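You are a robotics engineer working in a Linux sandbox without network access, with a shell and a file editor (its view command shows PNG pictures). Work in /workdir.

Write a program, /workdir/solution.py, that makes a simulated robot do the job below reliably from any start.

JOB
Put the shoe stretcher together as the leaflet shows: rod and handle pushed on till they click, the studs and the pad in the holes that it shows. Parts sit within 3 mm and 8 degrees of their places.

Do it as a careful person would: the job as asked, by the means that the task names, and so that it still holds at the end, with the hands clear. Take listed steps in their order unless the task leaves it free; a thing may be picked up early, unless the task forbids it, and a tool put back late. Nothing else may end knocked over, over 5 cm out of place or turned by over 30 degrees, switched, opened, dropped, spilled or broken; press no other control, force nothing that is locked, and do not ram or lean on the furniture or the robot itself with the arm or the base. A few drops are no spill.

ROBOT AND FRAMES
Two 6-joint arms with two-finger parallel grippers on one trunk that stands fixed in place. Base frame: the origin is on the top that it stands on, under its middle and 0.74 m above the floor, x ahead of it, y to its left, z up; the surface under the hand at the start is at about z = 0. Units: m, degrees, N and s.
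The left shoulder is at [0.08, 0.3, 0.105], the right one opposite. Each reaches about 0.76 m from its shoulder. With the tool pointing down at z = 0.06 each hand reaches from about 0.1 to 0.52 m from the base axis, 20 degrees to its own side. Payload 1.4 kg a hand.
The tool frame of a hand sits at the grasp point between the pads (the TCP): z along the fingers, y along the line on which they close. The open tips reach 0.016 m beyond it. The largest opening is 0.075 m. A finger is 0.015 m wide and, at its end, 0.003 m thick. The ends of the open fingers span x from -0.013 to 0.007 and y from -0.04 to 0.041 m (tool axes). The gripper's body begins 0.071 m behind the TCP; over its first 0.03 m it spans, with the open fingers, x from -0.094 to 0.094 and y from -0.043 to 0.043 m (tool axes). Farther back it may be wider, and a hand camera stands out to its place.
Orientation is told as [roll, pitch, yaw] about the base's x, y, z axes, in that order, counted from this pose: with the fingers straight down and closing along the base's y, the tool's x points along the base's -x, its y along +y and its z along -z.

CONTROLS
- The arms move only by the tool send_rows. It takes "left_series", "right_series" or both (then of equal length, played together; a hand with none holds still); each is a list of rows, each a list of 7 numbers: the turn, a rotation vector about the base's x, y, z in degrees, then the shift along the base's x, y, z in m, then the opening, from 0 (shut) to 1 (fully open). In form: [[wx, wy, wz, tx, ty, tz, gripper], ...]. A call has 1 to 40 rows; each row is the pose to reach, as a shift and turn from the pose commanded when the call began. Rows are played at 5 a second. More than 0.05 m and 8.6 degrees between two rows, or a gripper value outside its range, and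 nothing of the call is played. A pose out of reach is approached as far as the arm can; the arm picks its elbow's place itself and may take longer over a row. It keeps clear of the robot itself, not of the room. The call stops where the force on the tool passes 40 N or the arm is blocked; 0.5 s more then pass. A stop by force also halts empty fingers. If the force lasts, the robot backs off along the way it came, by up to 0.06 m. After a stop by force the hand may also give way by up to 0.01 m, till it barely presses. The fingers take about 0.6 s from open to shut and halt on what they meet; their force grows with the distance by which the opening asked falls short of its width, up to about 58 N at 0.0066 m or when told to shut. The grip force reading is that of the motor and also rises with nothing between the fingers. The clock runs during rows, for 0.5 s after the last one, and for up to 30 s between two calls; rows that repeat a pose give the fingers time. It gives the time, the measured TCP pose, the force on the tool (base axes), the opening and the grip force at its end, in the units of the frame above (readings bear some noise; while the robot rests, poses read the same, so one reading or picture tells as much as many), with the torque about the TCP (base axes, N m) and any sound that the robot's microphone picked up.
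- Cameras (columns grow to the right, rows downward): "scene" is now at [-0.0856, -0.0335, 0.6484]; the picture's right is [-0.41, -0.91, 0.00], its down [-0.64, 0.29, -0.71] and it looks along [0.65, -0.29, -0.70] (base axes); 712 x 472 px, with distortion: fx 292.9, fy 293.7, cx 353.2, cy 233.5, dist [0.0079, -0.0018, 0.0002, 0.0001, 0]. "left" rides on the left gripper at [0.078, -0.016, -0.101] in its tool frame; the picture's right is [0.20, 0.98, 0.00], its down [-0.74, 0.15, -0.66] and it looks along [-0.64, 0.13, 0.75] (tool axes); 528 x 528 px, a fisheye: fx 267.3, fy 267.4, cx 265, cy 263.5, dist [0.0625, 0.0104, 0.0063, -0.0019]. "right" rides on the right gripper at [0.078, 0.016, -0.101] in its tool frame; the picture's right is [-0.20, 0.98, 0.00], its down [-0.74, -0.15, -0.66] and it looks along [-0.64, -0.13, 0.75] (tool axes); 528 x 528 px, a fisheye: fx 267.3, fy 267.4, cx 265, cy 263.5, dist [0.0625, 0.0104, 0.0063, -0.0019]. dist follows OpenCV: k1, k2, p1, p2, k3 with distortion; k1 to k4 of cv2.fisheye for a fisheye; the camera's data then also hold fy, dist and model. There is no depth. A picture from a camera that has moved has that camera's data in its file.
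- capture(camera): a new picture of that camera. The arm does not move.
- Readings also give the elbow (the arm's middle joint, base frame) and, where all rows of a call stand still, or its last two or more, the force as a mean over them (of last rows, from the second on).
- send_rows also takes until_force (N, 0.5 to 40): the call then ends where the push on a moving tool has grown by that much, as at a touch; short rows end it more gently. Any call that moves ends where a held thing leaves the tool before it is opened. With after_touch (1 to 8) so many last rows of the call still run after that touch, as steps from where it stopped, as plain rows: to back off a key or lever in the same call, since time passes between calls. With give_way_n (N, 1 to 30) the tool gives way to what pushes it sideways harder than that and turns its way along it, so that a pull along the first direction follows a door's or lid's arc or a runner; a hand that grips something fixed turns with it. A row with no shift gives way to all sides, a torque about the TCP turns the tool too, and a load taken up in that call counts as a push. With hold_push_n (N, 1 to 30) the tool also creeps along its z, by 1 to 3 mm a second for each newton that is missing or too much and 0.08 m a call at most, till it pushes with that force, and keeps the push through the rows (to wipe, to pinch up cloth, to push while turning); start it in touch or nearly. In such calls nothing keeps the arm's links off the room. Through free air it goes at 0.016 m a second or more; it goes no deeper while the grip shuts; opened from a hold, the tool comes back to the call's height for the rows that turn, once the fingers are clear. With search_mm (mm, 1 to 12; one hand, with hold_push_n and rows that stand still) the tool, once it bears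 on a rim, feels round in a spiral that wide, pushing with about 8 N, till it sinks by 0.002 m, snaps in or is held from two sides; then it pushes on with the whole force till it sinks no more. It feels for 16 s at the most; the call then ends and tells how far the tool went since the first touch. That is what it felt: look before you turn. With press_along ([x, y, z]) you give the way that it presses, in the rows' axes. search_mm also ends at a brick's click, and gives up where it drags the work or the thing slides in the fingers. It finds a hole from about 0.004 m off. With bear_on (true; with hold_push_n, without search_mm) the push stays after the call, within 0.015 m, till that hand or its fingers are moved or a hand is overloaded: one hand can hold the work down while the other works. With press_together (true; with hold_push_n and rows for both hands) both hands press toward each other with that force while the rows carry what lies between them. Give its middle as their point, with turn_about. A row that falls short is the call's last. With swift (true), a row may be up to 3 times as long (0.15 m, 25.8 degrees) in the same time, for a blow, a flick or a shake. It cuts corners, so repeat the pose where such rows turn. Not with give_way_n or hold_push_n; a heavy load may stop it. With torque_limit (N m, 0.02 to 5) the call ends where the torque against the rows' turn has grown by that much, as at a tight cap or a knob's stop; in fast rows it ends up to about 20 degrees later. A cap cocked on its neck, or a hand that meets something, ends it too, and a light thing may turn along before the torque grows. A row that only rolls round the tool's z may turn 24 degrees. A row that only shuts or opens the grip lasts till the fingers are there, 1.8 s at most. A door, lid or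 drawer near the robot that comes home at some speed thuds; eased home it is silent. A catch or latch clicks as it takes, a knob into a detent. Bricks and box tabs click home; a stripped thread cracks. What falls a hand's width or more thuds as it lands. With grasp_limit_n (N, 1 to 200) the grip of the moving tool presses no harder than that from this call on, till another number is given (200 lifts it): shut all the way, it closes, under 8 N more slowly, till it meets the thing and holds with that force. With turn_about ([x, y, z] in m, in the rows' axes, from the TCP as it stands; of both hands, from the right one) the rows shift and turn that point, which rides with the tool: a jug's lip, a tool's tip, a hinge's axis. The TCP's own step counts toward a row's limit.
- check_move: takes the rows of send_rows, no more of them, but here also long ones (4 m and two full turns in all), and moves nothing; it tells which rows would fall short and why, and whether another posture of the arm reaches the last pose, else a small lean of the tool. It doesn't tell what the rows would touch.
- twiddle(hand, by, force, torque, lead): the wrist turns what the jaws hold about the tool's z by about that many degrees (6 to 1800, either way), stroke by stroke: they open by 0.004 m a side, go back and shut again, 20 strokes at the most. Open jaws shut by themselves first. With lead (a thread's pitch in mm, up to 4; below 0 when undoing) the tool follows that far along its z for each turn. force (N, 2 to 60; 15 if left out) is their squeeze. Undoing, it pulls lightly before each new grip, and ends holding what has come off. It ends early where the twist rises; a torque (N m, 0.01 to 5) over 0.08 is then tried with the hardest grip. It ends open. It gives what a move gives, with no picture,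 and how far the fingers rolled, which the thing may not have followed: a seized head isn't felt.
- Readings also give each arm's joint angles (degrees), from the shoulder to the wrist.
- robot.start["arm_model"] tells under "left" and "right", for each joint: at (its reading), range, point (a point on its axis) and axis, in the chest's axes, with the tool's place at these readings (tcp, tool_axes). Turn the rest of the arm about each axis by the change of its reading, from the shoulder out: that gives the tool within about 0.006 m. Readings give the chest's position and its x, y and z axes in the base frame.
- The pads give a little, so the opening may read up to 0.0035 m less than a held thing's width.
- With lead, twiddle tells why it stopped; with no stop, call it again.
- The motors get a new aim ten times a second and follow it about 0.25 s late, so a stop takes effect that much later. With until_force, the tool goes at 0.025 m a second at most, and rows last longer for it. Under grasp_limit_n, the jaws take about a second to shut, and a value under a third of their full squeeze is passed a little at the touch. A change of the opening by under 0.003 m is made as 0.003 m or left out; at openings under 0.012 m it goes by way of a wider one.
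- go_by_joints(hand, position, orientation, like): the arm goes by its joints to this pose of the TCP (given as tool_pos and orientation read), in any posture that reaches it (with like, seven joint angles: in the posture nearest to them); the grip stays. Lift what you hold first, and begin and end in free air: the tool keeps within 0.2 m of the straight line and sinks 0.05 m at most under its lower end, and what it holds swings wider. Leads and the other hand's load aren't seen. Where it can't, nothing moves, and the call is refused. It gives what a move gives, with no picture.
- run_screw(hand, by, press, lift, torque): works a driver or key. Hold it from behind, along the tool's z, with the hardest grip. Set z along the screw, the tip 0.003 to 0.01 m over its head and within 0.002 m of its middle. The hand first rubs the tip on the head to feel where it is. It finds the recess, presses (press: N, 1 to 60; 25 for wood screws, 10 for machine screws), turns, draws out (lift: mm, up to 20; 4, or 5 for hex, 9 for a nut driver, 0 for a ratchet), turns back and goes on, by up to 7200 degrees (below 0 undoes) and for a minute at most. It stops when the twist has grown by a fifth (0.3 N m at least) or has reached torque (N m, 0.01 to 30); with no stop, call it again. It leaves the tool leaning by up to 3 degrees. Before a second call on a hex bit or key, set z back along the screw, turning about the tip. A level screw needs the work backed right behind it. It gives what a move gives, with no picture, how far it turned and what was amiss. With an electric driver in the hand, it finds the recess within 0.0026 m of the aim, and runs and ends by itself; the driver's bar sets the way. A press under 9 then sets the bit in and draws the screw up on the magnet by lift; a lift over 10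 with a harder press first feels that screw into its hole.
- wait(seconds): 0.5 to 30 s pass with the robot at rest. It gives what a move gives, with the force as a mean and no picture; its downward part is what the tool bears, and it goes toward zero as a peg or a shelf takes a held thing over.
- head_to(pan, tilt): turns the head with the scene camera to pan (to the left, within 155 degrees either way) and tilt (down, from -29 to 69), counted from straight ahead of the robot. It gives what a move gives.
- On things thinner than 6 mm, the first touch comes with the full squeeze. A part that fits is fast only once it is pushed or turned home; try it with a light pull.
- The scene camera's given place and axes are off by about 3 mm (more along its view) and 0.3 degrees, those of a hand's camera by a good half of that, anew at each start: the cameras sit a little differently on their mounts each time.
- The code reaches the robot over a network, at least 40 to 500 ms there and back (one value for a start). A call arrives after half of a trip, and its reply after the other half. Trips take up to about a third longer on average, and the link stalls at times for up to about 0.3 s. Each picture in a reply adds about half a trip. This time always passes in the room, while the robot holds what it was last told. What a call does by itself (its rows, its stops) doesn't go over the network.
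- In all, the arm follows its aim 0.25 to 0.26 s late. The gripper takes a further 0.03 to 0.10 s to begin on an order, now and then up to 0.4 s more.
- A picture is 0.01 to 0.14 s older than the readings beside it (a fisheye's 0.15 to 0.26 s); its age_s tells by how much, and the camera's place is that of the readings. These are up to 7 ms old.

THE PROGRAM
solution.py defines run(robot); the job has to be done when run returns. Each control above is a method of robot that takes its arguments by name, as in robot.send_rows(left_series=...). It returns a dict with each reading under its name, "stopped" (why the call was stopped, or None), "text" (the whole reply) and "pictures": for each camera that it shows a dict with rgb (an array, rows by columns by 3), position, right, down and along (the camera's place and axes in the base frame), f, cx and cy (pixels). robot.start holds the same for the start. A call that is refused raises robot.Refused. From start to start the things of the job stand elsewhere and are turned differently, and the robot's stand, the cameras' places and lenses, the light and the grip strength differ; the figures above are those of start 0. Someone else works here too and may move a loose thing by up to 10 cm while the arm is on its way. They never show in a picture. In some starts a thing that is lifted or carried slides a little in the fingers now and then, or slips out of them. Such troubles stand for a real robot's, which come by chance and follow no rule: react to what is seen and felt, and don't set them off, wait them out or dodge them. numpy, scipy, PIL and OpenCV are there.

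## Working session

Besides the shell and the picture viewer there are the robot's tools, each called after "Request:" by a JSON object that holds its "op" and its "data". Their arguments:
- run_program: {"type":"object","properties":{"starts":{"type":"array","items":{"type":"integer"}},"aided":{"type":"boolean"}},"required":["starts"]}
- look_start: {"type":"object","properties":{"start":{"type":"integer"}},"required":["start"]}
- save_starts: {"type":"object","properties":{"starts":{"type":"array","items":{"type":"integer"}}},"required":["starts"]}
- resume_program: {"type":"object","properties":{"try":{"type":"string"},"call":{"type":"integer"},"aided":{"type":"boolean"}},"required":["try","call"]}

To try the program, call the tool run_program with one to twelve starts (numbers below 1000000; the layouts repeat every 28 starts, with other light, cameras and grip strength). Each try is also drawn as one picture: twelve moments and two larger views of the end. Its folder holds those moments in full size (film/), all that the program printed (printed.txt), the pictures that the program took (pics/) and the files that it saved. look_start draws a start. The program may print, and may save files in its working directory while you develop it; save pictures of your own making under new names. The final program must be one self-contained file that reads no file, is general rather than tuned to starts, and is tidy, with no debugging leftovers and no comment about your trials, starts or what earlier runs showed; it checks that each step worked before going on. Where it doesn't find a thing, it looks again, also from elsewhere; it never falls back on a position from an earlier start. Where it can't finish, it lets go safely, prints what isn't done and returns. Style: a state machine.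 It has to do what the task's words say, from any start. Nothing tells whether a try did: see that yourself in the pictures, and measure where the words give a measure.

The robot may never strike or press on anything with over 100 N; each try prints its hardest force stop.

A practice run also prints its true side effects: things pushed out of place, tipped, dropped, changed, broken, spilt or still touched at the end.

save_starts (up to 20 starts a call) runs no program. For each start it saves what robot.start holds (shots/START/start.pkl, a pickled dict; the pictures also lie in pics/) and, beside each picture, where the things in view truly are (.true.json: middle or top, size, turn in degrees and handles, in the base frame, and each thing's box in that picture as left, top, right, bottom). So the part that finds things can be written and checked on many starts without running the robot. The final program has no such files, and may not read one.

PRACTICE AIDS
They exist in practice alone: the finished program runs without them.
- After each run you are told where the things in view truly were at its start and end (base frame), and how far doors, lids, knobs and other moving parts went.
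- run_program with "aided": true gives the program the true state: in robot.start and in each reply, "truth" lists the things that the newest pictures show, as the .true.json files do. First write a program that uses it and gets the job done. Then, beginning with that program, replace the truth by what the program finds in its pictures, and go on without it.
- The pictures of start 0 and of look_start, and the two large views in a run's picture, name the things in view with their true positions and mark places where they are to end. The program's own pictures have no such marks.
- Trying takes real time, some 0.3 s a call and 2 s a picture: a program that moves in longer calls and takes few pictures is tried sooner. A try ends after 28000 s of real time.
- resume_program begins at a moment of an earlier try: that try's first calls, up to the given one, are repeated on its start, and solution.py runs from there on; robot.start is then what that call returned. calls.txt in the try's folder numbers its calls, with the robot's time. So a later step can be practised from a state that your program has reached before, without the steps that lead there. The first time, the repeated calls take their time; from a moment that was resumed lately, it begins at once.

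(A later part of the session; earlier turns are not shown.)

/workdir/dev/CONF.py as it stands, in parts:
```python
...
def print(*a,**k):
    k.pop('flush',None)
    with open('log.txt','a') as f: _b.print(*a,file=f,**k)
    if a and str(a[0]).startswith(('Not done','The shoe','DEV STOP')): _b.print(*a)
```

```bash
cd /workdir && cat src/e_plan.py
```

```text
# ---------------------------------------------------------------- planning

HOVER = 0.06  # the hand comes straight along its fingers from this far off
LIFT = 0.025
SHORT = 4 * MM  # the fingers need room beside a stud until it is this near its seat
FORK_OPENING = 0.056
LEAST_GAP = 0.5 * MM
CAMERA_ROOM = 0.012  # a part that slips in the fingers takes the camera far off its planned way
LEAST_BERTH, BERTH = 0.006, 0.025  # the robot lets its arms' aims come so near to each other; and a comfortable gap
REGRIP_COST, PUSH_COST = 3.0, 12.0
SQUEEZE = 24
RACK_WAY, HOOK_PLAY = 0.03, 8 * MM
HAND_CORNERS = box((0.09, -0.09), (-0.03, 0.03), (-0.07,))
STAGES = [(0.13, 0.03), (0.13, 0.1), (0.19, 0.02), (0.19, 0.07), (0.25, 0.05), (0.19, 0.115), (0.07, 0.11), (0.0, 0.11)]


def backed_off(tool, distance):
    return tool @ shift(0, 0, -distance)


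def raised(tool, height):
    return shift(0, 0, height) @ tool


def awkwardness(world, side, tools):
    """The cost of tool poses: for a leaning hand, joints near their limits and a stretched elbow."""
    room = joint_room(world.rough_joints(side, tools))
    cost = (np.maximum(1 - room / (12 * DEG), 0) ** 2).sum(-1) + 2 * np.maximum(1 - room[..., 2] / (45 * DEG), 0)
    cost += (np.arccos(np.clip(-tools[..., 2, 2], -1, 1)) / (55 * DEG)) ** 2 + (tools[..., 2, 1] / 0.5) ** 2
    lowest = tools[..., 2, 3] + (tools[..., 2, :3] @ HAND_CORNERS.T).min(-1)
    return np.where((room.min(-1) > JOINT_MARGIN) & (lowest > -0.01), cost, np.inf)


def tightness(obstacles, tools, opening, room=4 * MM):
    """The cost of the least gaps that the hand, and above all its camera, leave in any of the poses."""
    gap = room
    for tool in tools:
        q = obstacles.world.joints_for(obstacles.side, tool)
        gap = obstacles.gap(q, opening, gap) if is_sound(obstacles.side, q) else 0
        if gap < LEAST_GAP:
            return math.inf
    cameras = [(CAMERA_BLOCK, tool @ HAND_CAMERA[obstacles.side]) for tool in tools]
    return 0.5 * (1 - gap / room) + 1.5 * (1 - obstacles.solids_gap(cameras, CAMERA_ROOM) / CAMERA_ROOM)


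def cheapest(costs, extra_cost):
    """The (cost, index) that is least once extra_cost(index), which is slow and never below 0, is added."""
    best = (math.inf, None)
    for index in np.argsort(costs):
        if costs[index] >= best[0]:
            break
        best = min(best, (costs[index] + extra_cost(index), index), key=lambda entry: entry[0])
    return best


def likeness(grip, other):
    """1 for grips from the same direction, fading to 0 for others."""
    return math.exp(-(np.linalg.norm(turn_between(grip.tool, other.tool)) / (20 * DEG)) ** 2)


def blocks(world, but=()):
    """The placed solids of the toe and heel blocks, which are tall enough to hide a part."""
    return [entry for entry in world.placed_solids() if entry[0] in ("toe", "heel") and entry[0] not in but]


def holding_lean(world, side, q, push):
    """The fork's lean against a push. The mat's friction takes most of it, which keeps the arms' aims apart."""
    force = 0.35 * push * world.pose("toe")[:3, 0] - np.clip(6 + 0.7 * push, 10, 25) * EZ
    return lean_for(world, side, q, force, carry(world.hand_at(side, q), TIP_LENGTH * EZ))


def plan_fork(world, side):
    """The tool's pose in the toe block's frame at which the fingers stand like a fork before its nose."""
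    toe, obstacles = world.pose("toe"), Obstacles(world, side, (*world.load(side), OTHER[side], OTHER[side] + " arm"))
    options = list(itertools.product(np.arange(-65, 66, 5) * DEG, (0, 1)))
    forks = np.array([shift(-0.139, 0, TIP_HALF_WIDTH * math.sin(abs(pitch)) - 0.020) @ turn(pitch * EY) @ FINGERS_DOWN
                      @ turn(flip * math.pi * EZ) @ shift(0, 0, -TIP_LENGTH) for pitch, flip in options])
    tools = np.stack([toe @ forks, backed_off(toe @ forks, HOVER)], axis=1)
    costs = awkwardness(world, side, tools).max(1) + [((pitch + 45 * DEG) / (22 * DEG)) ** 2 + flip for pitch, flip in options]

    def extra_cost(index):
        q = world.joints_for(side, tools[index, 0])
        return tightness(obstacles, tools[index], MAX_OPENING) + 3 * (not bearable(q, holding_lean(world, side, q, 30)))

    index = cheapest(costs, extra_cost)[1]
    return None if index is None else forks[index]


def plan_view(world, side, point, shunned=()):
    """(cost, joint angles) for a good look at a point, from elsewhere than the `shunned` camera places."""
    outward = heading(point - SHOULDER[side])
    options = list(itertools.product(np.arange(-60, 61, 20) * DEG, np.arange(0, 61, 15) * DEG, (0.12, 0.17, 0.24, 0.32)))
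    tools = np.array([backed_off(shift(point) @ turn((outward + yaw) * EZ) @ turn(-pitch * EY) @ FINGERS_DOWN, distance)
                      for yaw, pitch, distance in options])
    eyes = (tools @ world.hand_camera(side))[:, :3, 3]
    costs = awkwardness(world, side, tools) + [0.3 * yaw ** 2 + 8 * distance for yaw, _, distance in options]
    costs += 3 * np.maximum(0.4 - (eyes - point)[:, 2] / np.linalg.norm(eyes - point, axis=1), 0)
    for place in shunned:
        costs += 3 * (np.linalg.norm(eyes - place, axis=1) < 0.08)
    obstacles = Obstacles(world, side, berth=2)
    blinds = [entry for entry in world.placed_solids() if entry[0] in ("leaflet", OTHER[side], OTHER[side] + " arm")]
    looked_at = [name for name, solid, pose in blocks(world) if solid.clearance(carry(inverse(pose), point)) < 5 * MM]
    beside = blocks(world, looked_at)

    def extra_cost(index):
        q = world.joints_for(side, tools[index])
        free = is_sound(side, q) and obstacles.gap(q, MAX_OPENING, 0.035) >= 0.035
        if not free or world.hidden(point[None], eyes[index], blinds)[0]:
            return math.inf
        return 2.5 * world.hidden(point[None], eyes[index], beside)[0]

    cost, index = cheapest(costs, extra_cost)
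    return cost, None if index is None else world.joints_for(side, tools[index])


def room_to_draw(world):
    """How far the board can be slid along its length toward the robot."""
    obstacles = Obstacles(world, "left", [*world.family("board"), "right", "right arm"])
    board = [(SHAPES["board"][1], raised(world.pose("board"), 4 * MM) @ shift(-way, 0, 0)) for way in np.arange(0, 0.1, 0.005)]
    free = list(itertools.takewhile(lambda entry: obstacles.solids_gap([entry], 3 * MM) >= 3 * MM, board))
    return 0.005 * max(len(free) - 1, 0)


def plan_hook(world):
    """(side, tool pose in the rack's frame) that has a hand's shut fingers just behind the rod's nearer cradle."""
    rack, obstacles = world.pose("rack"), {side: Obstacles(world, side) for side in SIDES}
    options = [(side, shift(-0.043 + HOOK_PLAY + TIP_HALF_WIDTH, -0.0093, 0.013) @ turn(pitch * EY) @ FINGERS_DOWN
                @ shift(0, 0, -TIP_LENGTH)) for side in SIDES for pitch in np.arange(-10, 21, 10) * DEG]
    tools = [rack @ np.array([tool, shift(-RACK_WAY - HOOK_PLAY, 0, HOVER) @ tool]) for _, tool in options]
    costs = np.array([awkwardness(world, side, ends).max() for (side, _), ends in zip(options, tools)])
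    index = cheapest(costs, lambda index: tightness(obstacles[options[index][0]], tools[index], 0))[1]
    return None if index is None else options[index]


def squeezing_force(board, side, squeeze, push):
    return push * board[:3, 0] + squeeze * board[:3, 1] * (1 if side == "right" else -1)


def plan_squeeze(world, distance):
    """For each hand the pose, in the board's frame, at which its shut fingers touch the board's long edge."""
    board, ways = world.pose("board"), (0, distance / 2, distance)
    options = list(itertools.product(np.arange(-0.26, 0.1, 0.02), np.arange(-40, 41, 10) * DEG))
    poses = {side: np.array([shift(x, sign * (BOARD_WIDTH / 2 + 4 * MM), TIP_HALF_WIDTH * math.sin(abs(pitch)) - 0.0075)
                             @ turn(pitch * EY) @ FINGERS_DOWN @ shift(0, 0, -TIP_LENGTH) for x, pitch in options])
             for side, sign in zip(SIDES, (1, -1))}
    tools = {side: np.stack([board @ shift(way, 0, 0) @ poses[side] for way in ways], axis=1) for side in SIDES}
    costs = sum(awkwardness(world, side, tools[side]).max(1) for side in SIDES) + [3 * abs(x) for x, _ in options]
    obstacles = {side: Obstacles(world, side, ["board", OTHER[side], OTHER[side] + " arm"]) for side in SIDES}

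    def extra_cost(index):
        cost = 0
        for side in SIDES:
            ends = tools[side][index]
            cost += tightness(obstacles[side], [raised(tool, height) for tool in ends for height in (0.004, HOVER)], 0)
            for tool in ends:
                q, force = world.joints_for(side, tool), squeezing_force(board, side, SQUEEZE, 10 * np.sign(distance))
                cost += 2 * (not bearable(q, lean_for(world, side, q, force, carry(tool, TIP_LENGTH * EZ))))
        return cost

    index = cheapest(costs, extra_cost)[1]
    return None if index is None else {side: poses[side][index] for side in SIDES}


class Leg:
    """One carry of a part: the hand, the grip, the twin that is gripped, and where the part goes.

    goal: its pose on the mat in the board's frame or, if it `mounts`, its twin at the seat.
    fork: where the other hand has to stand meanwhile, or None.
    """

    def __init__(self, side, grip, twin, goal, mounts, fork):
        self.side, self.grip, self.twin, self.goal, self.mounts, self.fork = side, grip, twin, goal, mounts, fork


class Table:
    """The costs of holding a part in each of some poses, by each hand and grip.

    They begin as lower bounds; the slow check for room is made only where it matters.
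    """

    def __init__(self, world, poses, holds, sweep, extra_cost):
        self.poses, self.holds, self.sweep, self.extra_cost = np.array(poses), holds, sweep, extra_cost
        grips = np.array([grip.tool for _, grip in holds])
        self.costs = np.full((len(poses), len(holds)), np.inf)
        self.checked = np.zeros(self.costs.shape, bool)
        for side in SIDES:
            own = np.array([hand == side for hand, _ in holds])
            for row, pose in zip(self.costs, self.poses):
                row[own] = np.max([awkwardness(world, side, tools) for tools in sweep(pose @ grips[own])], axis=0)

    def check(self, place, hold):
        """Makes a cost exact; tells whether it was so already."""
        if self.checked[place, hold]:
            return True
        side, grip = self.holds[hold]
        self.costs[place, hold] += self.extra_cost(side, grip, self.sweep(self.poses[place] @ grip.tool))
        self.checked[place, hold] = True
        return False


class Planner:
    """Finds the cheapest way of a part to its seat, with stops on the mat to take it anew if need be.

    held: the (side, grip) that has the part already. failed: the (side, grip) that are to be avoided.
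    too_weak: a push that has not been enough for the part.
    """

    def __init__(self, world, name, engaged=False, held=None, failed=(), too_weak=0):
        self.world, self.name, self.part, self.too_weak = world, name, PARTS[name], too_weak
        self.forks = {side: plan_fork(world, OTHER[side]) if self.part.on_rod else None for side in SIDES}
        self.obstacles = {side: Obstacles(world, side, (name, OTHER[side], OTHER[side] + " arm"), self.holder_solids(side))
                          for side in SIDES}
        self.seat, self.blinds = world.pose("toe") @ self.part.seat, blocks(world, [name])
        self.holds = list(itertools.product(SIDES, self.part.grips)) + [held] * (held is not None)
        self.efforts = np.array([grip.cost + sum(likeness(grip, other) for hand, other in failed if hand == side)
                                 for side, grip in self.holds])
        self.mount = Table(world, [self.seat @ twin for twin in self.part.twins], self.holds, self.mount_sweep, self.mount_cost)
        self.mount.costs[:, [not grip.mounts or (self.part.on_rod and self.forks[side] is None)
                             for side, grip in self.holds]] = np.inf
        self.pick = self.mount if engaged else self.top_table([world.pose(name) @ twin for twin in self.part.twins], True)
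        if held:
            self.pick.costs[:], self.pick.checked[:] = np.inf, True
            self.pick.costs[0, -1] = 0
        self.stage = None

    def holder_solids(self, side):
        if self.forks[side] is None:
            return []
        tool = self.world.pose("toe") @ self.forks[side]
        chain = self.world.true_chain(OTHER[side], self.world.joints_for(OTHER[side], tool))
        return [(solid, tool @ pose) for solid, pose in hand_solids(OTHER[side], FORK_OPENING)] + arm_solids(chain)

    def top_table(self, poses, given=False):
        """Where the part's pose or the grip is given and can't be chosen, the fingertips may have to touch the mat."""
        def extra_cost(side, grip, tools):
            cost = tightness(self.obstacles[side], tools, grip.opening(0.016))
            if math.isinf(cost) and (given or grip not in self.part.grips):
                height = 3 * MM if given else 6 * MM
                cost = 2 + tightness(self.obstacles[side], [raised(tool, height) for tool in tools], grip.opening(0.016))
            return cost if math.isinf(cost) else cost + self.blindness(side, grip, tools)

        return Table(self.world, poses, self.holds, lambda tool: [tool, raised(tool, LIFT), backed_off(tool, HOVER)], extra_cost)

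    def blindness(self, side, grip, tools):
        """The cost of a block that hides the part from the hand's camera; the hand grips it in the first pose."""
        points = carry(tools[0] @ inverse(grip.tool), np.vstack([solid.corners for solid in SHAPES[self.name]]))
        share = max(self.world.hidden(points, (tool @ HAND_CAMERA[side])[:3, 3], self.blinds).mean() for tool in tools)
        return 12 * max(share - 0.2, 0)

    def mount_sweep(self, tool):
        axis = self.seat[:3, 0]
        return [shift(axis * SHORT * (not self.part.on_rod)) @ tool, shift(axis * (self.part.entry + 0.012)) @ tool,
                backed_off(tool, 0.04)]

    def mount_cost(self, side, grip, tools):
        """Besides room, a mount needs reach to spare and a posture in which most of the part's push can be given."""
        world, other = self.world, OTHER[side]
        cost = tightness(self.obstacles[side], tools, grip.opening(0.008))
        if math.isinf(cost):
            return cost
        postures = [world.joints_for(side, tool) for tool in tools]
        q, lean = postures[0], lean_for(world, side, postures[0], -self.seat[:3, 0], self.seat[:3, 3])
        fork = world.joints_for(other, world.pose("toe") @ self.forks[side]) if self.part.on_rod else None

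        def can_push(share):
            force = share * self.part.push
            if not (self.part.clicks and bearable(q, force * lean)):
                return bearable(q, force * lean)
            return arms_gap({side: q + force * lean, other: fork + holding_lean(world, other, fork, force)}) > LEAST_BERTH

        share = max(itertools.takewhile(can_push, (0.25, 0.5, 0.7, 0.8, 0.9, 1)), default=0)
        cost += PUSH_COST * (1 - share) + 6 * (share * self.part.push <= self.too_weak)
        cost += 1.5 * (not is_sound(side, world.joints_for(side, raised(shift(0.01 * self.seat[:3, 0]) @ tools[1], 0.015))))
        if self.part.on_rod:
            cost += 3 * max(BERTH - min(arms_gap({side: q, other: fork}) for q in postures), 0) / 0.01
        return cost if share > 0.5 else math.inf

    def stages(self, rests):
        """The Table of the poses on the mat in which the part has room."""
        poses = [self.world.pose("board") @ shift(*place, 0) @ turn(yaw * DEG * EZ) @ rest
                 for place in STAGES for yaw in range(0, 360, 15) for rest in rests]
        gaps = [self.obstacles["left"].solids_gap(part_solids(self.name, raised(pose, 7 * MM)), 6 * MM) for pose in poses]
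        return self.top_table([pose for pose, gap in zip(poses, gaps) if gap >= 6 * MM])

    def chain(self, stops):
        """The cheapest way with so many stops, by the present costs: (cost, [(table, place, hold), ...])."""
        onward = [self.mount.costs.min(0) + self.efforts]
        for _ in range(stops):
            resting = (self.stage.costs + onward[-1]).min(1, keepdims=True) + REGRIP_COST
            onward.append((self.stage.costs + resting).min(0) + self.efforts)
        totals = self.pick.costs + onward.pop()
        place, hold = np.unravel_index(totals.argmin(), totals.shape)
        entries = [(self.pick, place, hold)]
        while onward:
            leaving = self.stage.costs + onward.pop()
            place = (self.stage.costs[:, hold] + leaving.min(1)).argmin()
            entries += [(self.stage, place, hold), (self.stage, place, leaving[place].argmin())]
            hold = entries[-1][2]
        return totals.min(), entries + [(self.mount, self.mount.costs[:, hold].argmin(), hold)]

    def first_leg(self):
        """The first Leg of the cheapest way, or None."""
        self.cost, self.entries = math.inf, None
        for stops in range(1 if self.pick is self.mount else 4):
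            if self.cost < (stops + 0.5) * REGRIP_COST:
                break
            if stops == 1:
                self.stage = self.stages(self.part.rests[:1 if is_usual(self.name, self.world.pose(self.name)) else None])
            while True:
                cost, entries = self.chain(stops)
                if cost >= self.cost:
                    break
                if all([table.check(place, hold) for table, place, hold in entries]):
                    self.cost, self.entries = cost, entries
        if self.entries is None:
            return None
        (_, twin, hold), (table, place, _) = self.entries[:2]
        mounts = table is self.mount
        goal = self.part.twins[place] if mounts else inverse(self.world.pose("board")) @ table.poses[place]
        side, grip = self.holds[hold]
        return Leg(side, grip, self.part.twins[twin], goal, mounts, self.forks[side] if mounts else None)

    def last_leg(self):
        """The Leg that sets a held part down on the mat with the side up that is up now, or None."""
        table = self.stages([lying(self.name, shift(-self.world.pose(self.name)[:3, 3]) @ self.world.pose(self.name))])
        while np.isfinite(table.costs[:, -1].min()):
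            place = table.costs[:, -1].argmin()
            if table.check(place, -1):
                return Leg(*self.holds[-1], np.eye(4), inverse(self.world.pose("board")) @ table.poses[place], False, None)
        return None
```

```bash
cd /workdir && cat dev/pm.py; awk '{printf "%s:%s:%s ", $1,$2,substr($4,1,4)}' runs/056_start559161/calls.txt | fold -w 220 | tail -22; ls runs/056_start559161/pics | grep png | tr '\n' ' '; grep -h "final" runs/055_*/log.txt | python3 -c "
import sys
for l in sys.stdin:
    d=eval(l.split('final')[1]); print({k:round(v[0]*1e3,1) for k,v in d.items()})"
```

```text
import sys,glob,cv2,numpy as np
sys.path.insert(0,'/workdir/dev')
from common import mont,lab,rundir
d=rundir(sys.argv[1]);size=int(sys.argv[2]);ims=[]
for i in sys.argv[3:]:
    f=glob.glob(d+'/pics/%03d_*.png'%int(i))[0];im=cv2.imread(f)
    if 'scene' in f: im=im[:,120:592]
    else: im=im[::-1,::-1]
    ims.append(lab(cv2.resize(im,(size,size),interpolation=cv2.INTER_AREA),f.split('/')[-1][:-4]))
mont(ims,max(1,1600//size),'/workdir/v/a.png')
:capt 100:206.6:send 101:206.7:capt 102:212.6:send 103:212.7:capt 104:218.4:send 105:218.5:capt 106:220.2:send 107:221.6:send 108:222.8:send 109:222.8:capt 110:224.9:send 111:227.3:send 112:227.4:capt 113:230.2:send 114:
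233.0:send 115:238.0:send 116:240.0:send 117:241.8:send 118:245.8:send 119:245.9:capt 120:250.0:send 121:250.1:capt 122:253.9:send 123:254.0:capt 124:257.9:send 125:258.0:capt 126:261.9:send 127:261.9:capt 128:264.0:send
 129:266.4:send 130:266.4:capt 131:271.7:send 132:271.8:capt 133:275.9:send 134:275.9:capt 135:280.0:send 136:281.8:send 137:284.6:send 138:284.7:capt 139:287.1:send 140:292.1:send 141:293.5:send 142:293.5:capt 143:297.6
:send 144:297.7:capt 145:301.6:send 146:301.7:capt 147:305.6:send 148:305.6:capt 149:309.3:send 150:309.4:capt 151:311.5:send 152:313.9:send 153:314.0:capt 154:319.8:send 155:324.8:send 156:326.8:send 157:326.8:capt 158:
330.7:send 159:330.8:capt 160:335.0:send 161:336.8:send 162:339.6:send 163:339.6:capt 164:345.1:send 165:348.9:send 166:350.4:send 167:355.5:send 168:356.7:send 169:356.8:capt 170:360.9:send 171:361.0:capt 172:365.0:send
 173:365.1:capt 174:369.3:send 175:369.4:capt 176:371.6:send 177:375.1:send 178:375.2:capt 179:377.2:send 180:382.2:send 181:383.6:send 182:383.6:capt 183:387.8:send 184:387.9:capt 185:391.7:send 186:391.8:capt 187:395.7
:send 188:395.8:capt 189:399.4:send 190:399.5:capt 191:403.2:send 192:403.3:capt 193:405.4:send 194:407.8:send 195:407.8:capt 196:413.3:send 197:415.5:send 198:415.5:capt 199:419.4:send 200:421.0:send 201:421.0:capt 202:
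424.7:send 203:424.8:capt 204:428.4:send 205:428.5:capt 206:432.1:send 207:432.2:capt 208:437.7:send 209:437.8:capt 210:443.4:send 211:443.5:capt 212:449.6:send 213:449.6:capt 214:451.7:send 215:453.5:send 216:454.7:send
 217:454.8:capt 218:456.9:send 219:459.2:send 220:459.3:capt 221:461.7:send 222:465.3:send 223:465.4:capt 224:469.4:send 225:469.5:capt 226:473.3:send 227:473.4:capt 228:477.3:send 229:477.4:capt 230:479.4:send 231:481.8
:send 232:481.9:capt 233:487.6:send 234:487.7:capt 235:491.5:send 236:493.1:send 237:493.2:capt 238:496.9:send 239:496.9:capt 240:500.9:send 241:500.9:capt 242:504.6:send 243:504.7:capt 244:510.2:send 245:510.2:capt 246:
514.1:send 247:514.2:capt 248:515.9:send 249:516.8:send 250:517.8:send 251:518.8:send 252:519.8:send 253:520.8:send 254:521.8:send 255:522.8:send 256:523.8:send 257:526.7:send 258:528.1:send 259:528.2:capt 260:530.3:send
 261:532.7:send 262:536.0:send 263:536.1:capt 264:538.3:send 265:541.1:send 266:546.2:send 267:547.5:send 268:549.3:send 269:554.4:send 270:557.4:send 271:557.4:capt 272:561.6:send 273:561.7:capt 274:565.7:send 275:565.8
:capt 276:569.7:send 277:569.8:capt 278:572.0:send 279:574.5:send 280:574.5:capt 281:580.2:send 282:582.8:send 283:582.9:capt 284:586.8:send 285:586.9:capt 286:590.9:send 287:591.0:capt 288:595.0:send 289:595.1:capt 290:
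599.1:send 291:599.2:capt 292:604.9:send 293:604.9:capt 294:606.9:send 295:608.3:send 296:608.3:capt 297:610.3:send 298:612.6:send 299:612.7:capt 300:615.0:send 301:620.0:send 302:622.2:send 303:622.2:capt 304:626.4:send
 305:626.5:capt 306:630.4:send 307:630.5:capt 308:634.4:send 309:634.5:capt 310:636.8:send 311:639.2:send 312:639.3:capt 313:644.9:send 314:647.9:send 315:648.0:capt 316:652.2:send 317:652.3:capt 318:656.3:send 319:656.3
:capt 320:660.0:send 321:660.1:capt 322:663.9:send 323:663.9:capt 324:669.5:send 325:669.6:capt 326:678.8:send 327:682.0:send 328:682.1:capt 329:683.6:send 330:684.8:send 331:684.9:capt 332:686.8:send 333:689.2:send 334:
689.2:capt 335:691.5:send 336:694.5:send 337:694.5:capt 338:698.7:send 339:698.8:capt 340:702.7:send 341:702.8:capt 342:706.7:send 343:706.8:capt 344:708.9:send 345:711.3:send 346:711.4:capt 347:717.5:send 348:717.5:capt
 349:721.7:send 350:721.8:capt 351:725.8:send 352:725.9:capt 353:729.9:send 354:730.0:capt 355:734.0:send 356:734.1:capt 357:739.7:send 358:739.8:capt 359:748.8:send 360:751.9:send 361:752.0:capt 362:754.0:send 363:755.4
:send 364:755.5:capt 365:757.9:send 366:760.2:send 367:760.3:capt 368:762.6:send 369:766.0:send 370:766.1:capt 371:770.2:send 372:770.2:capt 373:774.2:send 374:774.2:capt 375:778.1:send 376:778.2:capt 377:780.3:send 378:
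782.7:send 379:782.8:capt 380:787.7:send 381:787.8:capt 382:791.8:send 383:791.8:capt 384:795.6:send 385:795.6:capt 386:799.6:send 387:799.7:capt 388:804.8:send 389:804.9:capt 390:813.9:send 391:817.2:send 392:817.3:capt
 393:822.1:send 394:825.5:send 395:825.5:capt 396:829.3:send 397:829.4:capt 398:834.5:send 399:834.6:capt 400:843.5:send 401:846.7:send 402:846.8:capt 403:848.5:send 404:849.9:send 405:850.0:capt 406:852.2:send 407:854.8
:send 408:854.8:capt 409:860.3:send 410:861.3:send 411:861.4:capt 412:866.9:send 413:868.3:send 000_left.png 000_right.png 000_scene.png 001_scene.png 002_scene.png 004_right.png 010_left.png 014_scene.png 015_scene.png 019_right.png 027_left.png 030_left.png 032_left.png 035_left.png 039_left.png 043_right.png 045_right.png 048_right.png 050_right.png 054_right.png 057_right.png 061_right.png 063_right.png 067_right.png 070_right.png 072_right.png 075_right.png 085_right.png 089_right.png 092_right.png 095_right.png 100_right.png 103_right.png 106_right.png 109_right.png 112_right.png 115_right.png 117_right.png 119_right.png 123_right.png 125_right.png 128_right.png 130_right.png 134_right.png 138_right.png 146_right.png 148_right.png 151_right.png 153_right.png 155_right.png 158_right.png 161_right.png 163_right.png 167_right.png 172_right.png 174_right.png 176_right.png 179_right.png 181_right.png 184_right.png 189_right.png 191_right.png 195_right.png 202_left.png 204_left.png 207_left.png 209_left.png 212_left.png 216_right.png 219_right.png 221_right.png 223_right.png 225_right.png 227_right.png 230_right.png 234_right.png 237_right.png 239_right.png 241_right.png 243_right.png 246_right.png 248_right.png 250_right.png 254_right.png 257_right.png 261_right.png 263_right.png 265_right.png 267_right.png 270_right.png 273_right.png 276_right.png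 278_right.png 280_right.png 282_right.png 284_right.png 287_right.png 299_right.png 303_right.png 312_right.png 314_right.png 316_right.png 318_right.png 321_right.png 325_right.png 327_right.png 329_right.png 331_right.png 333_right.png 335_right.png 338_right.png 342_right.png 346_right.png 348_right.png 350_right.png 352_right.png 355_right.png 359_right.png 361_right.png 363_right.png 365_right.png 367_right.png 369_right.png 373_right.png 376_right.png 379_right.png 382_right.png 384_right.png 386_right.png 388_right.png 391_right.png 393_right.png 396_right.png 398_right.png 400_right.png 402_right.png 404_right.png 407_right.png 410_right.png 414_right.png 417_right.png 419_right.png 421_right.png 423_right.png 426_right.png 428_right.png 430_right.png 432_right.png 434_right.png 437_right.png 440_right.png 443_right.png 445_right.png 447_right.png 450_right.png 454_right.png 457_right.png 460_right.png {'rod': -1.3, 'spacer': 0.8, 'heel': 1.2, 'handle': 0.0, 'stud1': 0.5, 'stud2': 0.1, 'stud3': 0.4, 'pad': 0.5}
{'rod': -0.6, 'spacer': 1.1, 'heel': 1.0, 'handle': 0.1, 'stud1': 0.4, 'stud2': 0.5, 'stud3': 0.4, 'pad': 0.6}
{'rod': -0.7, 'spacer': 0.4, 'heel': 4.8, 'handle': 0.5, 'stud1': 0.6, 'stud2': 0.5, 'stud3': 0.5, 'pad': 0.6}
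{'rod': -0.4, 'spacer': 0.6, 'heel': 0.6, 'handle': -0.0, 'stud1': 0.5, 'stud2': 0.2, 'stud3': 0.6, 'pad': 0.6}
{'rod': -0.7, 'spacer': 0.6, 'heel': 0.6, 'handle': 0.0, 'stud1': 0.7, 'stud2': 0.4, 'stud3': 0.4, 'pad': 0.9}
{'rod': -1.5, 'spacer': 0.4, 'heel': 0.8, 'handle': 0.0, 'stud1': 0.6, 'stud2': 0.1, 'stud3': 0.5, 'pad': 0.9}
{'rod': -1.6, 'spacer': 1.1, 'heel': 1.2, 'handle': 0.1, 'stud1': 0.4, 'stud2': 0.4, 'stud3': 0.5, 'pad': 0.6}
{'rod': -0.4, 'spacer': 0.8, 'heel': 1.0, 'handle': 0.0, 'stud1': 0.5, 'stud2': 0.3, 'stud3': 0.4, 'pad': 0.5}
{'rod': -0.6, 'spacer': 0.8, 'heel': 1.8, 'handle': 0.1, 'stud1': 0.5, 'stud2': 0.5, 'stud3': 0.5, 'pad': 0.6}
{'rod': -0.8, 'spacer': 0.7, 'heel': 1.6, 'handle': 0.1, 'stud1': 0.3, 'stud2': 0.2, 'stud3': 0.5, 'pad': 0.9}
{'rod': -0.3, 'spacer': 0.7, 'heel': 1.0, 'handle': 0.0, 'stud1': 0.6, 'stud2': 0.5, 'stud3': 0.4, 'pad': 1.0}
{'rod': -1.6, 'spacer': 1.3, 'heel': 1.0, 'handle': 0.0, 'stud1': 0.8, 'stud2': 0.3, 'stud3': 0.5, 'pad': 0.7}
```

```bash
cd /workdir && cat src/e2_eyes.py; sed -n 120,200p dev/hooks.py
```

```text
# ---------------------------------------------------------------- looking

REACHES = (40, 24, 14, 8, 4, 2.5, 2.5)
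SLID = spread([0, 0, 1], [1, 1, 0])  # a thing on a level top may shift and turn a little
PUSHED = spread([0, 0, 8], [10, 10, 0])
PUSHED_ASIDE = spread([0, 0, 8], [0.5, 10, 0])  # only the parts on the rack tell how far it has slid lengthwise
SLIPPED = spread([3, 8, 3], [4, 0.5, 4])  # in the fingers
LYING = spread([0.7, 0.7, 6], [3, 3, 0.3])
LEAFLET_TURNS = np.arange(-14, 15, 2) * DEG
LEAFLET_PLACES = box(np.arange(-0.1, 0.101, 0.008), np.arange(0.266, 0.37, 0.005), (-MAT_HEIGHT,))


class Eyes:
    """Takes pictures and keeps the world model true to them.

    lost: things that are not where they were. tumbled: those that may have another side up.
    """

    def __init__(self, rig):
        self.rig, self.world = rig, rig.world
        self.lost, self.tumbled = set(), set(PARTS) - {"heel"}
        self.picture, self.matches = None, {}
        self.leaflet_scores = -np.add.outer((LEAFLET_TURNS / (4 * DEG)) ** 2,
                                            (((LEAFLET_PLACES - [0, 0.29, 0]) / [0.03, 0.015, 1]) ** 2).sum(1))

    def fit(self, fresh=(), start=None):
        """Fits all known things. A load is fitted only while `fresh`: it shows the same in every picture."""
        world, camera = self.world, self.picture.camera
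        names = [body.name for body in world.known() if body.name != "leaflet"]
        passive = [member for name in self.lost if world.is_known(name) for member in world.family(name)]
        if camera in SIDES:
            passive += [name for name in world.load(camera) if name not in fresh]
            names += [camera] * (self.rig.asked_opening[camera] > 0 and not self.rig.lean[camera].any())
        return world.fit(self.picture, names, REACHES, passive, start)

    def total(self, matches, name):
        return sum((matches[member] for member in self.world.family(name)), Match())

    def scenery(self, matches):
        """How well a picture is matched at all: by the board alone, or with the things on it."""
        return max(matches["board"], self.total(matches, "board"), key=lambda match: (match.confirms(), match.share))

    def look(self, camera, fresh=()):
        """Corrects the model by a new picture; tells whether the picture could be matched."""
        world = self.world
        self.picture = self.rig.capture(camera)
        prior = world.snapshot()
        self.matches = self.fit(fresh)
        if self.scenery(self.matches).share < 0.75:
            self.try_other_starts(prior, fresh)
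        if not self.scenery(self.matches).confirms():
            world.restore(prior)
            self.matches = {name: Match() for name in self.matches}
            return False
        for name in ("toe", "rack", *PARTS):
            if world.is_known(name) and world.bodies[name].parent != "toe":
                prior = self.follow(name, prior, fresh)
        return True

    def try_other_starts(self, prior, fresh):
        """A camera's place may be too far off for the search for edges to take hold at once."""
        world = self.world
        best = world.snapshot()
        for _ in range(10):
            world.restore(prior)
            start = self.rig.dice.multivariate_normal(np.zeros(len(world.cov)), world.cov, check_valid="ignore")
            matches = self.fit(fresh, start)
            if sum(matches.values(), Match()).agreed > sum(self.matches.values(), Match()).agreed:
                self.matches, best = matches, world.snapshot()
                if self.scenery(matches).share > 0.85:
                    break
        world.restore(best)

    def follow(self, name, prior, fresh):
        """Tries whether a thing that matches badly has moved a little, else counts it lost. Gives the prior to go on with."""
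        world, match = self.world, self.total(self.matches, name)
        held = world.root(name) in SIDES
        if name not in self.lost and match.telling >= 15 and match.share < (0.9 if held else 0.7):
            best = world.snapshot()
            world.restore(prior)
            bare = name == "rack" and match.telling < self.matches[name].telling + 15
            world.loosen(name, SLIPPED if held else PUSHED_ASIDE if bare else PUSHED)
            loosened = world.snapshot()
            matches = self.fit((*fresh, name))
            moved = self.total(matches, name)
            if moved.confirms() and moved.agreed > 1.15 * match.agreed + 5:
                self.matches, match, prior = matches, moved, loosened
            else:
                world.restore(best)
        large = name == "toe" or (held and PARTS[name].on_rod)
        if name != "rack" and match.refutes(45 if large else 15, 0.25 if held else 0.4):
            self.lost.add(name)
        elif match.confirms() and match.share > 0.8:
            self.lost.discard(name)
        return prior

    def locate_board(self):
        """Searches a new scene picture for the board; tells whether the rack and the toe block bear the find out."""
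        world = self.world
        self.picture = self.rig.capture("scene")
        prior = world.snapshot()
        for board in likely_boards(world, self.picture):
            world.place("board", None, board, spread([0, 0, 3], [10, 10, 0]))
            world.colours.clear()
            world.balance(self.picture)
            world.place("rack", "board", shift(0, -0.09, 0), 2 * SLID)
            world.place("toe", "board", shift(-0.068, 0.04, 0.024), 3 * SLID)
            for name, pose in ON_RACK.items():
                world.place(name, "rack", pose, spread(0.7, [1, 0.5, 0.4]))
            matches = world.fit(self.picture, ["board", "rack", "toe"])
            match = matches["rack"] + matches["toe"]
            if match.agreed > 60 and match.share > 0.75:
                return True
            world.restore(prior)
        return False

    def locate_leaflet(self):
        """Puts the leaflet where, beside the board, it fits this picture and the earlier ones best."""
        world, board = self.world, self.world.pose("board")
        attitudes = [turn((heading(board[:3, 0]) + angle) * EZ) for angle in LEAFLET_TURNS]
        places, free = carry(board, LEAFLET_PLACES), open_view(world, self.picture, ["leaflet"])
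        self.leaflet_scores += score_poses(world, self.picture, free, "leaflet", attitudes, places, 0.006)
        row, column = np.unravel_index(self.leaflet_scores.argmax(), self.leaflet_scores.shape)
        world.place("leaflet", None, shift(places[column]) @ attitudes[row], spread(0, 0))

    def patches(self, name, count=3):
        """The places where the last picture may show a thing, likeliest first."""
        free = open_view(self.world, self.picture, (name, *self.lost))
        return likely_places(self.world, self.picture, free, SHAPES[name][PARTS[name].key if name in PARTS else 0], count)

    def search(self, name):
        """Searches the last picture for a thing that lies on a level top; tells whether it was found for sure."""
        world, solid = self.world, SHAPES[name][0]
        rests = [lying(name, np.eye(4), half) for half in (0, 1)] if name == "toe" else PARTS[name].rests
        rests = rests if name in (*self.tumbled, "toe") else rests[:1]
        free = open_view(world, self.picture, (name, *self.lost))
        turns = np.arange(0, 2 * math.pi, np.clip(solid.thickness / solid.radius / 4, 3 * DEG, 15 * DEG))
        attitudes, poses = [turn(angle * EZ) @ rest for rest in rests for angle in turns], []
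        for _, place in self.patches(name):
            radius, best = 0.012 + 0.6 * solid.thickness, []
            for _ in range(3):  # from low down a patch tells its distance badly
                places = grid(place, radius, 0.002 + solid.thickness / 50)
                scores = score_poses(world, self.picture, free, name, attitudes, places, 0.003)
                centre, place = place, places[scores.max(0).argmax()]
                if np.linalg.norm(place - centre) < 0.7 * radius:
                    break
            for row in np.argsort(-scores.max(1)):
                pose = shift(places[scores[row].argmax()]) @ attitudes[row]
                if len(best) < (4 if poses else 10) and all(unlike(name, pose, other) for other in best):
                    best.append(pose)
            poses += best
        guesses = [("board", inverse(world.pose("board")) @ pose, LYING if name in PARTS else 2 * SLID,
                    1 if is_usual(name, pose) else 0.7) for pose in poses]
        guesses += [("toe", pose, spread(3, 1.5), 1) for pose in part_way_on(name)]
        guesses += [("rack", ON_RACK[name], spread(3, 4 * np.abs(ON_RACK[name][0, :3]) + 1.5), 1.3)] if name in ON_RACK else []
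        prior, fits = world.snapshot(), []
        for parent, local, leeway, weight in guesses:
            world.place(name, parent, local, leeway)
            match = world.fit(self.picture, [name], REACHES[2:])[name]
            corners = carry(inverse(world.camera_pose(self.picture)) @ world.pose(name), solid.corners)
            if self.picture.shows(self.picture.pixels(corners)).mean() > 0.8:
                fits.append(((2 * match.agreed - match.telling) * weight, match, world.pose(name), world.snapshot()))
            world.restore(prior)
        if not fits:
            return False
        score, match, pose, state = max(fits, key=lambda fit: fit[0])
        rivals = [fit[0] for fit in fits if unlike(name, pose, fit[2])]
        if name in ("toe", "heel") and match.telling < 45:
            return False
        if not match.confirms() or match.share < 0.7 or score < 1.15 * max(rivals, default=0):
            return False
        world.restore(state)
        self.lost.discard(name)
        return True


def part_way_on(name):
    """The poses, in the toe block's frame, of a part on its way to its seat; the rod may hang in the hole's mouth."""
    part = PARTS.get(name)
    poses = [part.seat @ shift(left, 0, 0) for left in np.arange(0, part.entry, 7 * MM)] if part else []
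    return poses + [shift(-3 * MM, 0, 0) @ turn(8 * DEG * EY)] * (name == "rod")


def is_usual(name, pose):
    """Whether a thing has the side up that it usually has."""
    return name not in PARTS or (pose @ inverse(PARTS[name].rests[0]))[2, 2] > 0.9


def unlike(name, pose, other):
    """Whether two poses of a thing differ by more than a fit can make up for."""
    key = SHAPES[name][0].centre
    if np.linalg.norm(carry(pose, key) - carry(other, key)) > 0.012:
        return True
    if name == "spacer":
        return abs(pose[:3, 0] @ other[:3, 0]) < math.cos(25 * DEG)
    askew = angle_between(pose[:3, 0], other[:3, 0]) > 25 * DEG
    return askew or (name == "heel" and angle_between(pose[:3, 2], other[:3, 2]) > 25 * DEG)
    w = job.world
    own = {k: v for k, v in job.__dict__.items() if k not in ('rig', 'world', 'eyes', 'leg', 'failed')}
    own['problem'] = str(own['problem'])
    leg = job.leg and dict(job.leg.__dict__, grip=job.leg.grip.__dict__)
    state = dict(snap=w.snapshot(), world={k: v for k, v in w.__dict__.items() if k not in ('bodies', 'errors', 'cov')}, rig={k: v for k, v in job.rig.__dict__.items() if k not in ('robot', 'world')},
                 job=own, leg=leg, lost=job.eyes.lost, calls=DEV['calls'], n=DEV['n'], state=st.name)
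    pickle.dump(state, open('ck%03d_%s.pkl' % (DEV['calls'], st.name), 'wb'))
def restored(robot, path):
    state = pickle.load(open(path, 'rb'))
    first = pickle.load(open('/workdir/shots/0/start.pkl', 'rb'))
    spy = Spy(robot); spy.start = first
    job = Job(spy); w = job.world
    w.restore(state['snap']); w.__dict__.update(state['world'])
    job.rig.__dict__.update(state['rig'])
    if 'command' not in state['rig']: job.rig.command = {s: job.rig.aim[s] + job.rig.lean[s] for s in SIDES}
    job.__dict__.update(state['job']); job.eyes.lost = state['lost']
    if state['leg']:
        job.leg = Leg.__new__(Leg); job.leg.__dict__.update(state['leg'])
        job.leg.grip = Grip.__new__(Grip); job.leg.grip.__dict__.update(state['leg']['grip'])
    DEV.update(calls=state['calls'], n=state['n'], job=job)
    return job, State[state['state']]
def run(robot):
    if os.path.exists('/workdir/dev/RESUME') and robot.start.get('clock', 1) > 0:
        job, state = restored(robot, open('/workdir/dev/RESUME').read().strip())
    else:
        job, state = Job(Spy(robot)), State.SURVEY
    if 'main' in CONF: return CONF['main'](job, state)
    while state is not State.DONE:
        state = job.step(state)
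```

```bash
cd /workdir && python3 dev/pm.py 056_start559161 800 299 303 457 460 2>&1 | tail -2; cat dev/common.py | grep -n -A8 "def rundir"; ls -d runs/055_* | sed -n 3p; grep -n "LET_GO handle" -A14 $(ls -d runs/055_* | sed -n 3p)/log.txt | cut -c1-200; grep -n "INSPECT" -A8 $(ls -d runs/055_* | sed -n 3p)/log.txt | cut -c1-200
```

```text
                                                   ~~~^^^
ValueError: invalid literal for int() with base 10: '056_start559161'
40:def rundir(spec):
41-    import glob
42-    r,_,s=str(spec).partition('/')
43-    return glob.glob('/workdir/runs/%03d_start%s'%(int(r),s or '*'))[0]
runs/055_start168880
274:LET_GO handle [call 351, 1453 s, clock 966]
275-   [354] send_rows !! stopped in row 3 (right hand): the held thing left the tool; the commanded pose is now the measured one
276-CHECK handle [call 357, 1476 s, clock 980]
277-  look 116 [358] l handle 0.81/47 | handle err[-1.5 -3.7 0.7] toe err[-1.4 -0.9 -0. ] off[0.5 -0.2 0.6] tilt[-0.1 0.3] toe@[-84.4 45.2] 1.9 bias[0. 0.2 -0.5 -0.1 0. 0. ]
278-CHOOSE handle [call 358, 1478 s, clock 980]
279-PLAN stud1 [call 358, 1478 s, clock 980]
280-   plan cost 0.0
281-      left c 0.0 g 0.0 [3.7 0.  0. ] tilt 2 q [ -63   26   90   63   -1 -105] at [-189.6 -119.2] yaw 134
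282-      left c 0.0 g 0.0 [3.7 0.  0. ] tilt 0 q [-49   3 118  60  -1 -34] at [-202.    58.2] yaw -178
283-MAKE_ROOM stud1 [call 358, 1478 s, clock 980]
284-TAKE stud1 [call 363, 1513 s, clock 1013]
285-  look 117 [366] l stud1 1.00/29 | stud1 err[-0.4 -2.1 -0.6] toe err[0.5 -2.2 -0. ] miss[-0.9 -3. -62.2]
286-  look 118 [368] l stud1 1.00/32 | stud1 err[-0.3 -2.2 -0.5] toe err[0.6 -2.3 -0. ] miss[0.2 -0.6 -35. ]
287-  look 119 [370] l stud1 1.00/35 | stud1 err[-0.4 -2.1 -0.5] toe err[0.5 -2.3 -0. ] miss[0.1 -0.4 -18. ]
288-  look 120 [372] l stud1 1.00/37 | stud1 err[-0.4 -2.2 -0.5] toe err[0.5 -2.3 -0. ] miss[0.9 -1.3 -0.8]
395:INSPECT toe [call 482, 1852 s, clock 1295]
396-  look 167 [484] l toe 0.99/100
397-   final {'rod': [-0.0007, -0.0001, -0.0002], 'spacer': [0.0004, -0.0, -0.0003], 'heel': [0.0048, 0.0001, 0.0004], 'handle': [0.0005, -0.0002, 0.0006], 'stud1': [0.0006, -0.0, 0.0002], 'stud2': [0
398-RETURN_BOARD toe [call 484, 1856 s, clock 1300]
399-  look 168 [487] l
400-  look 169 [489] l
401-  look 170 [494] r
402-  look 171 [496] r
403-   tips z 0.0049 0.0051   exert l 24deg [  1.4 -12.9   0.8] F [-4.2 23.3  1. ] r 23deg [ 1.  14.6  1.4] F [ -5.5 -23.2  -2.7]
```

View /workdir/v/a.png

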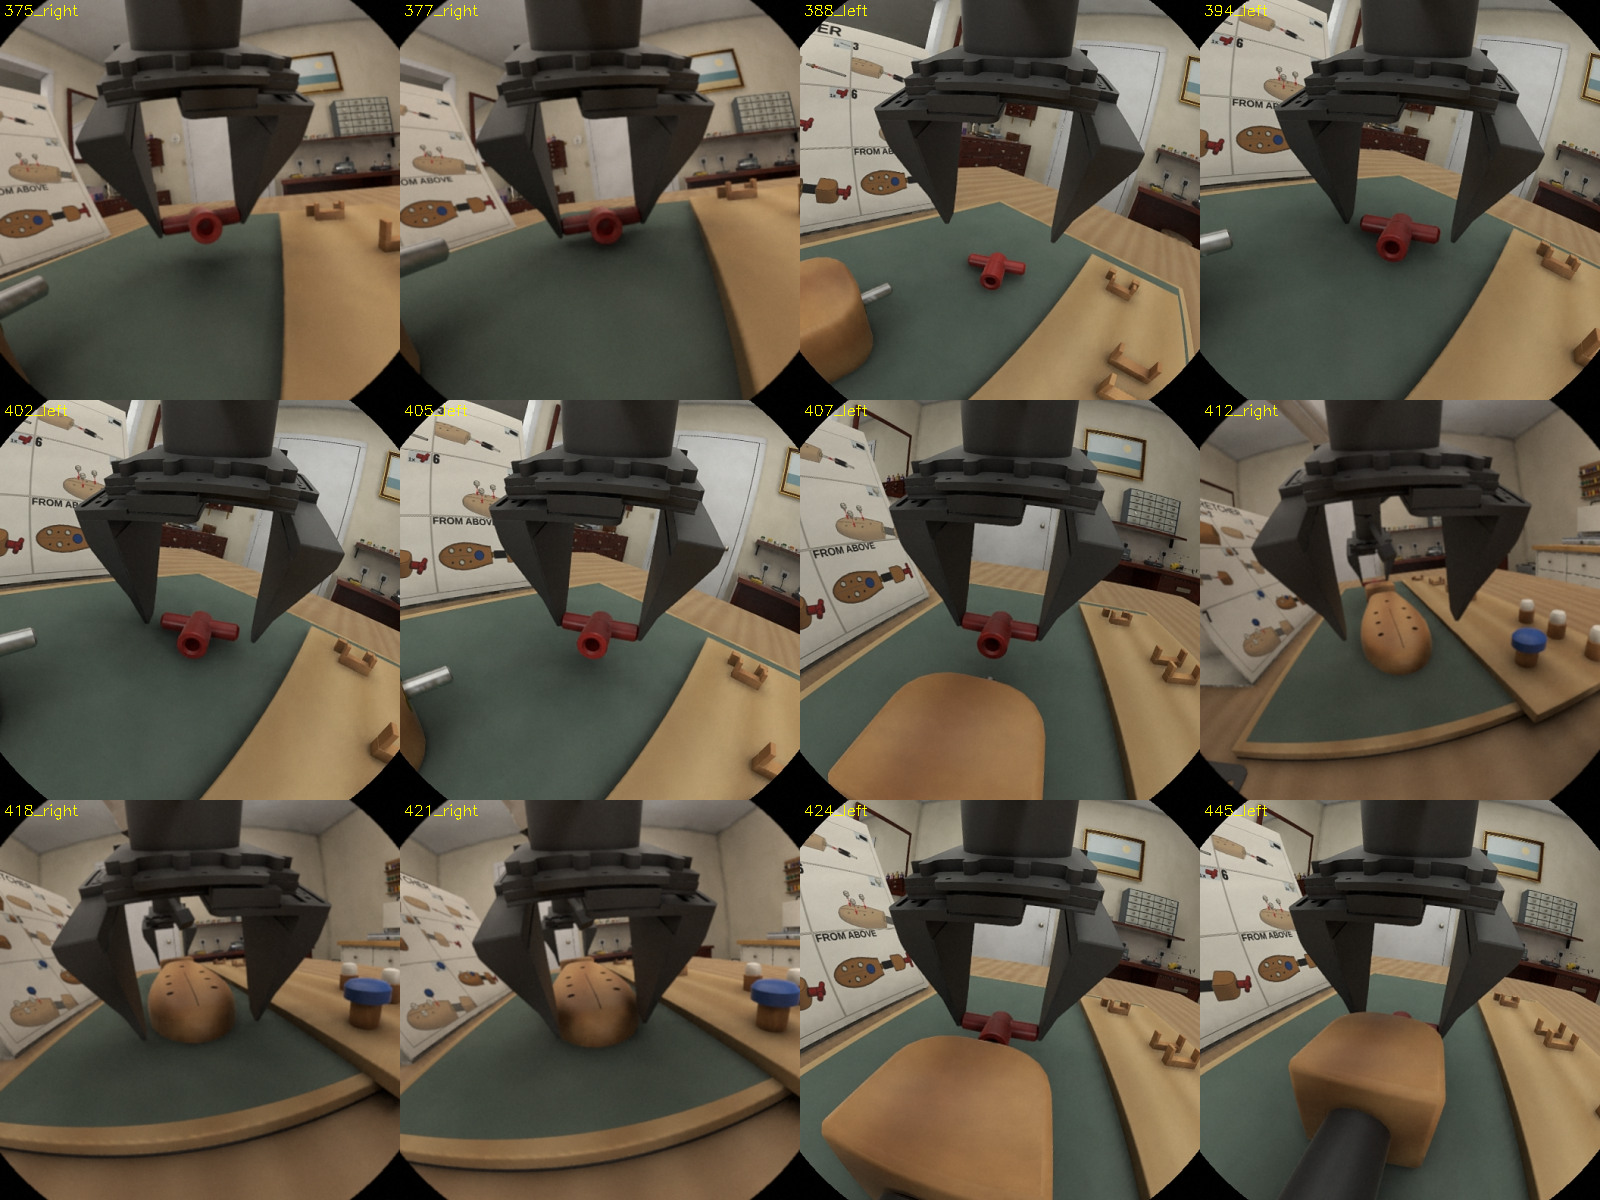

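```bash
cd /workdir && python3 dev/pm.py 56/559161 800 299 303 457 460 2>&1 | tail -2
```

```text
(no output)
```

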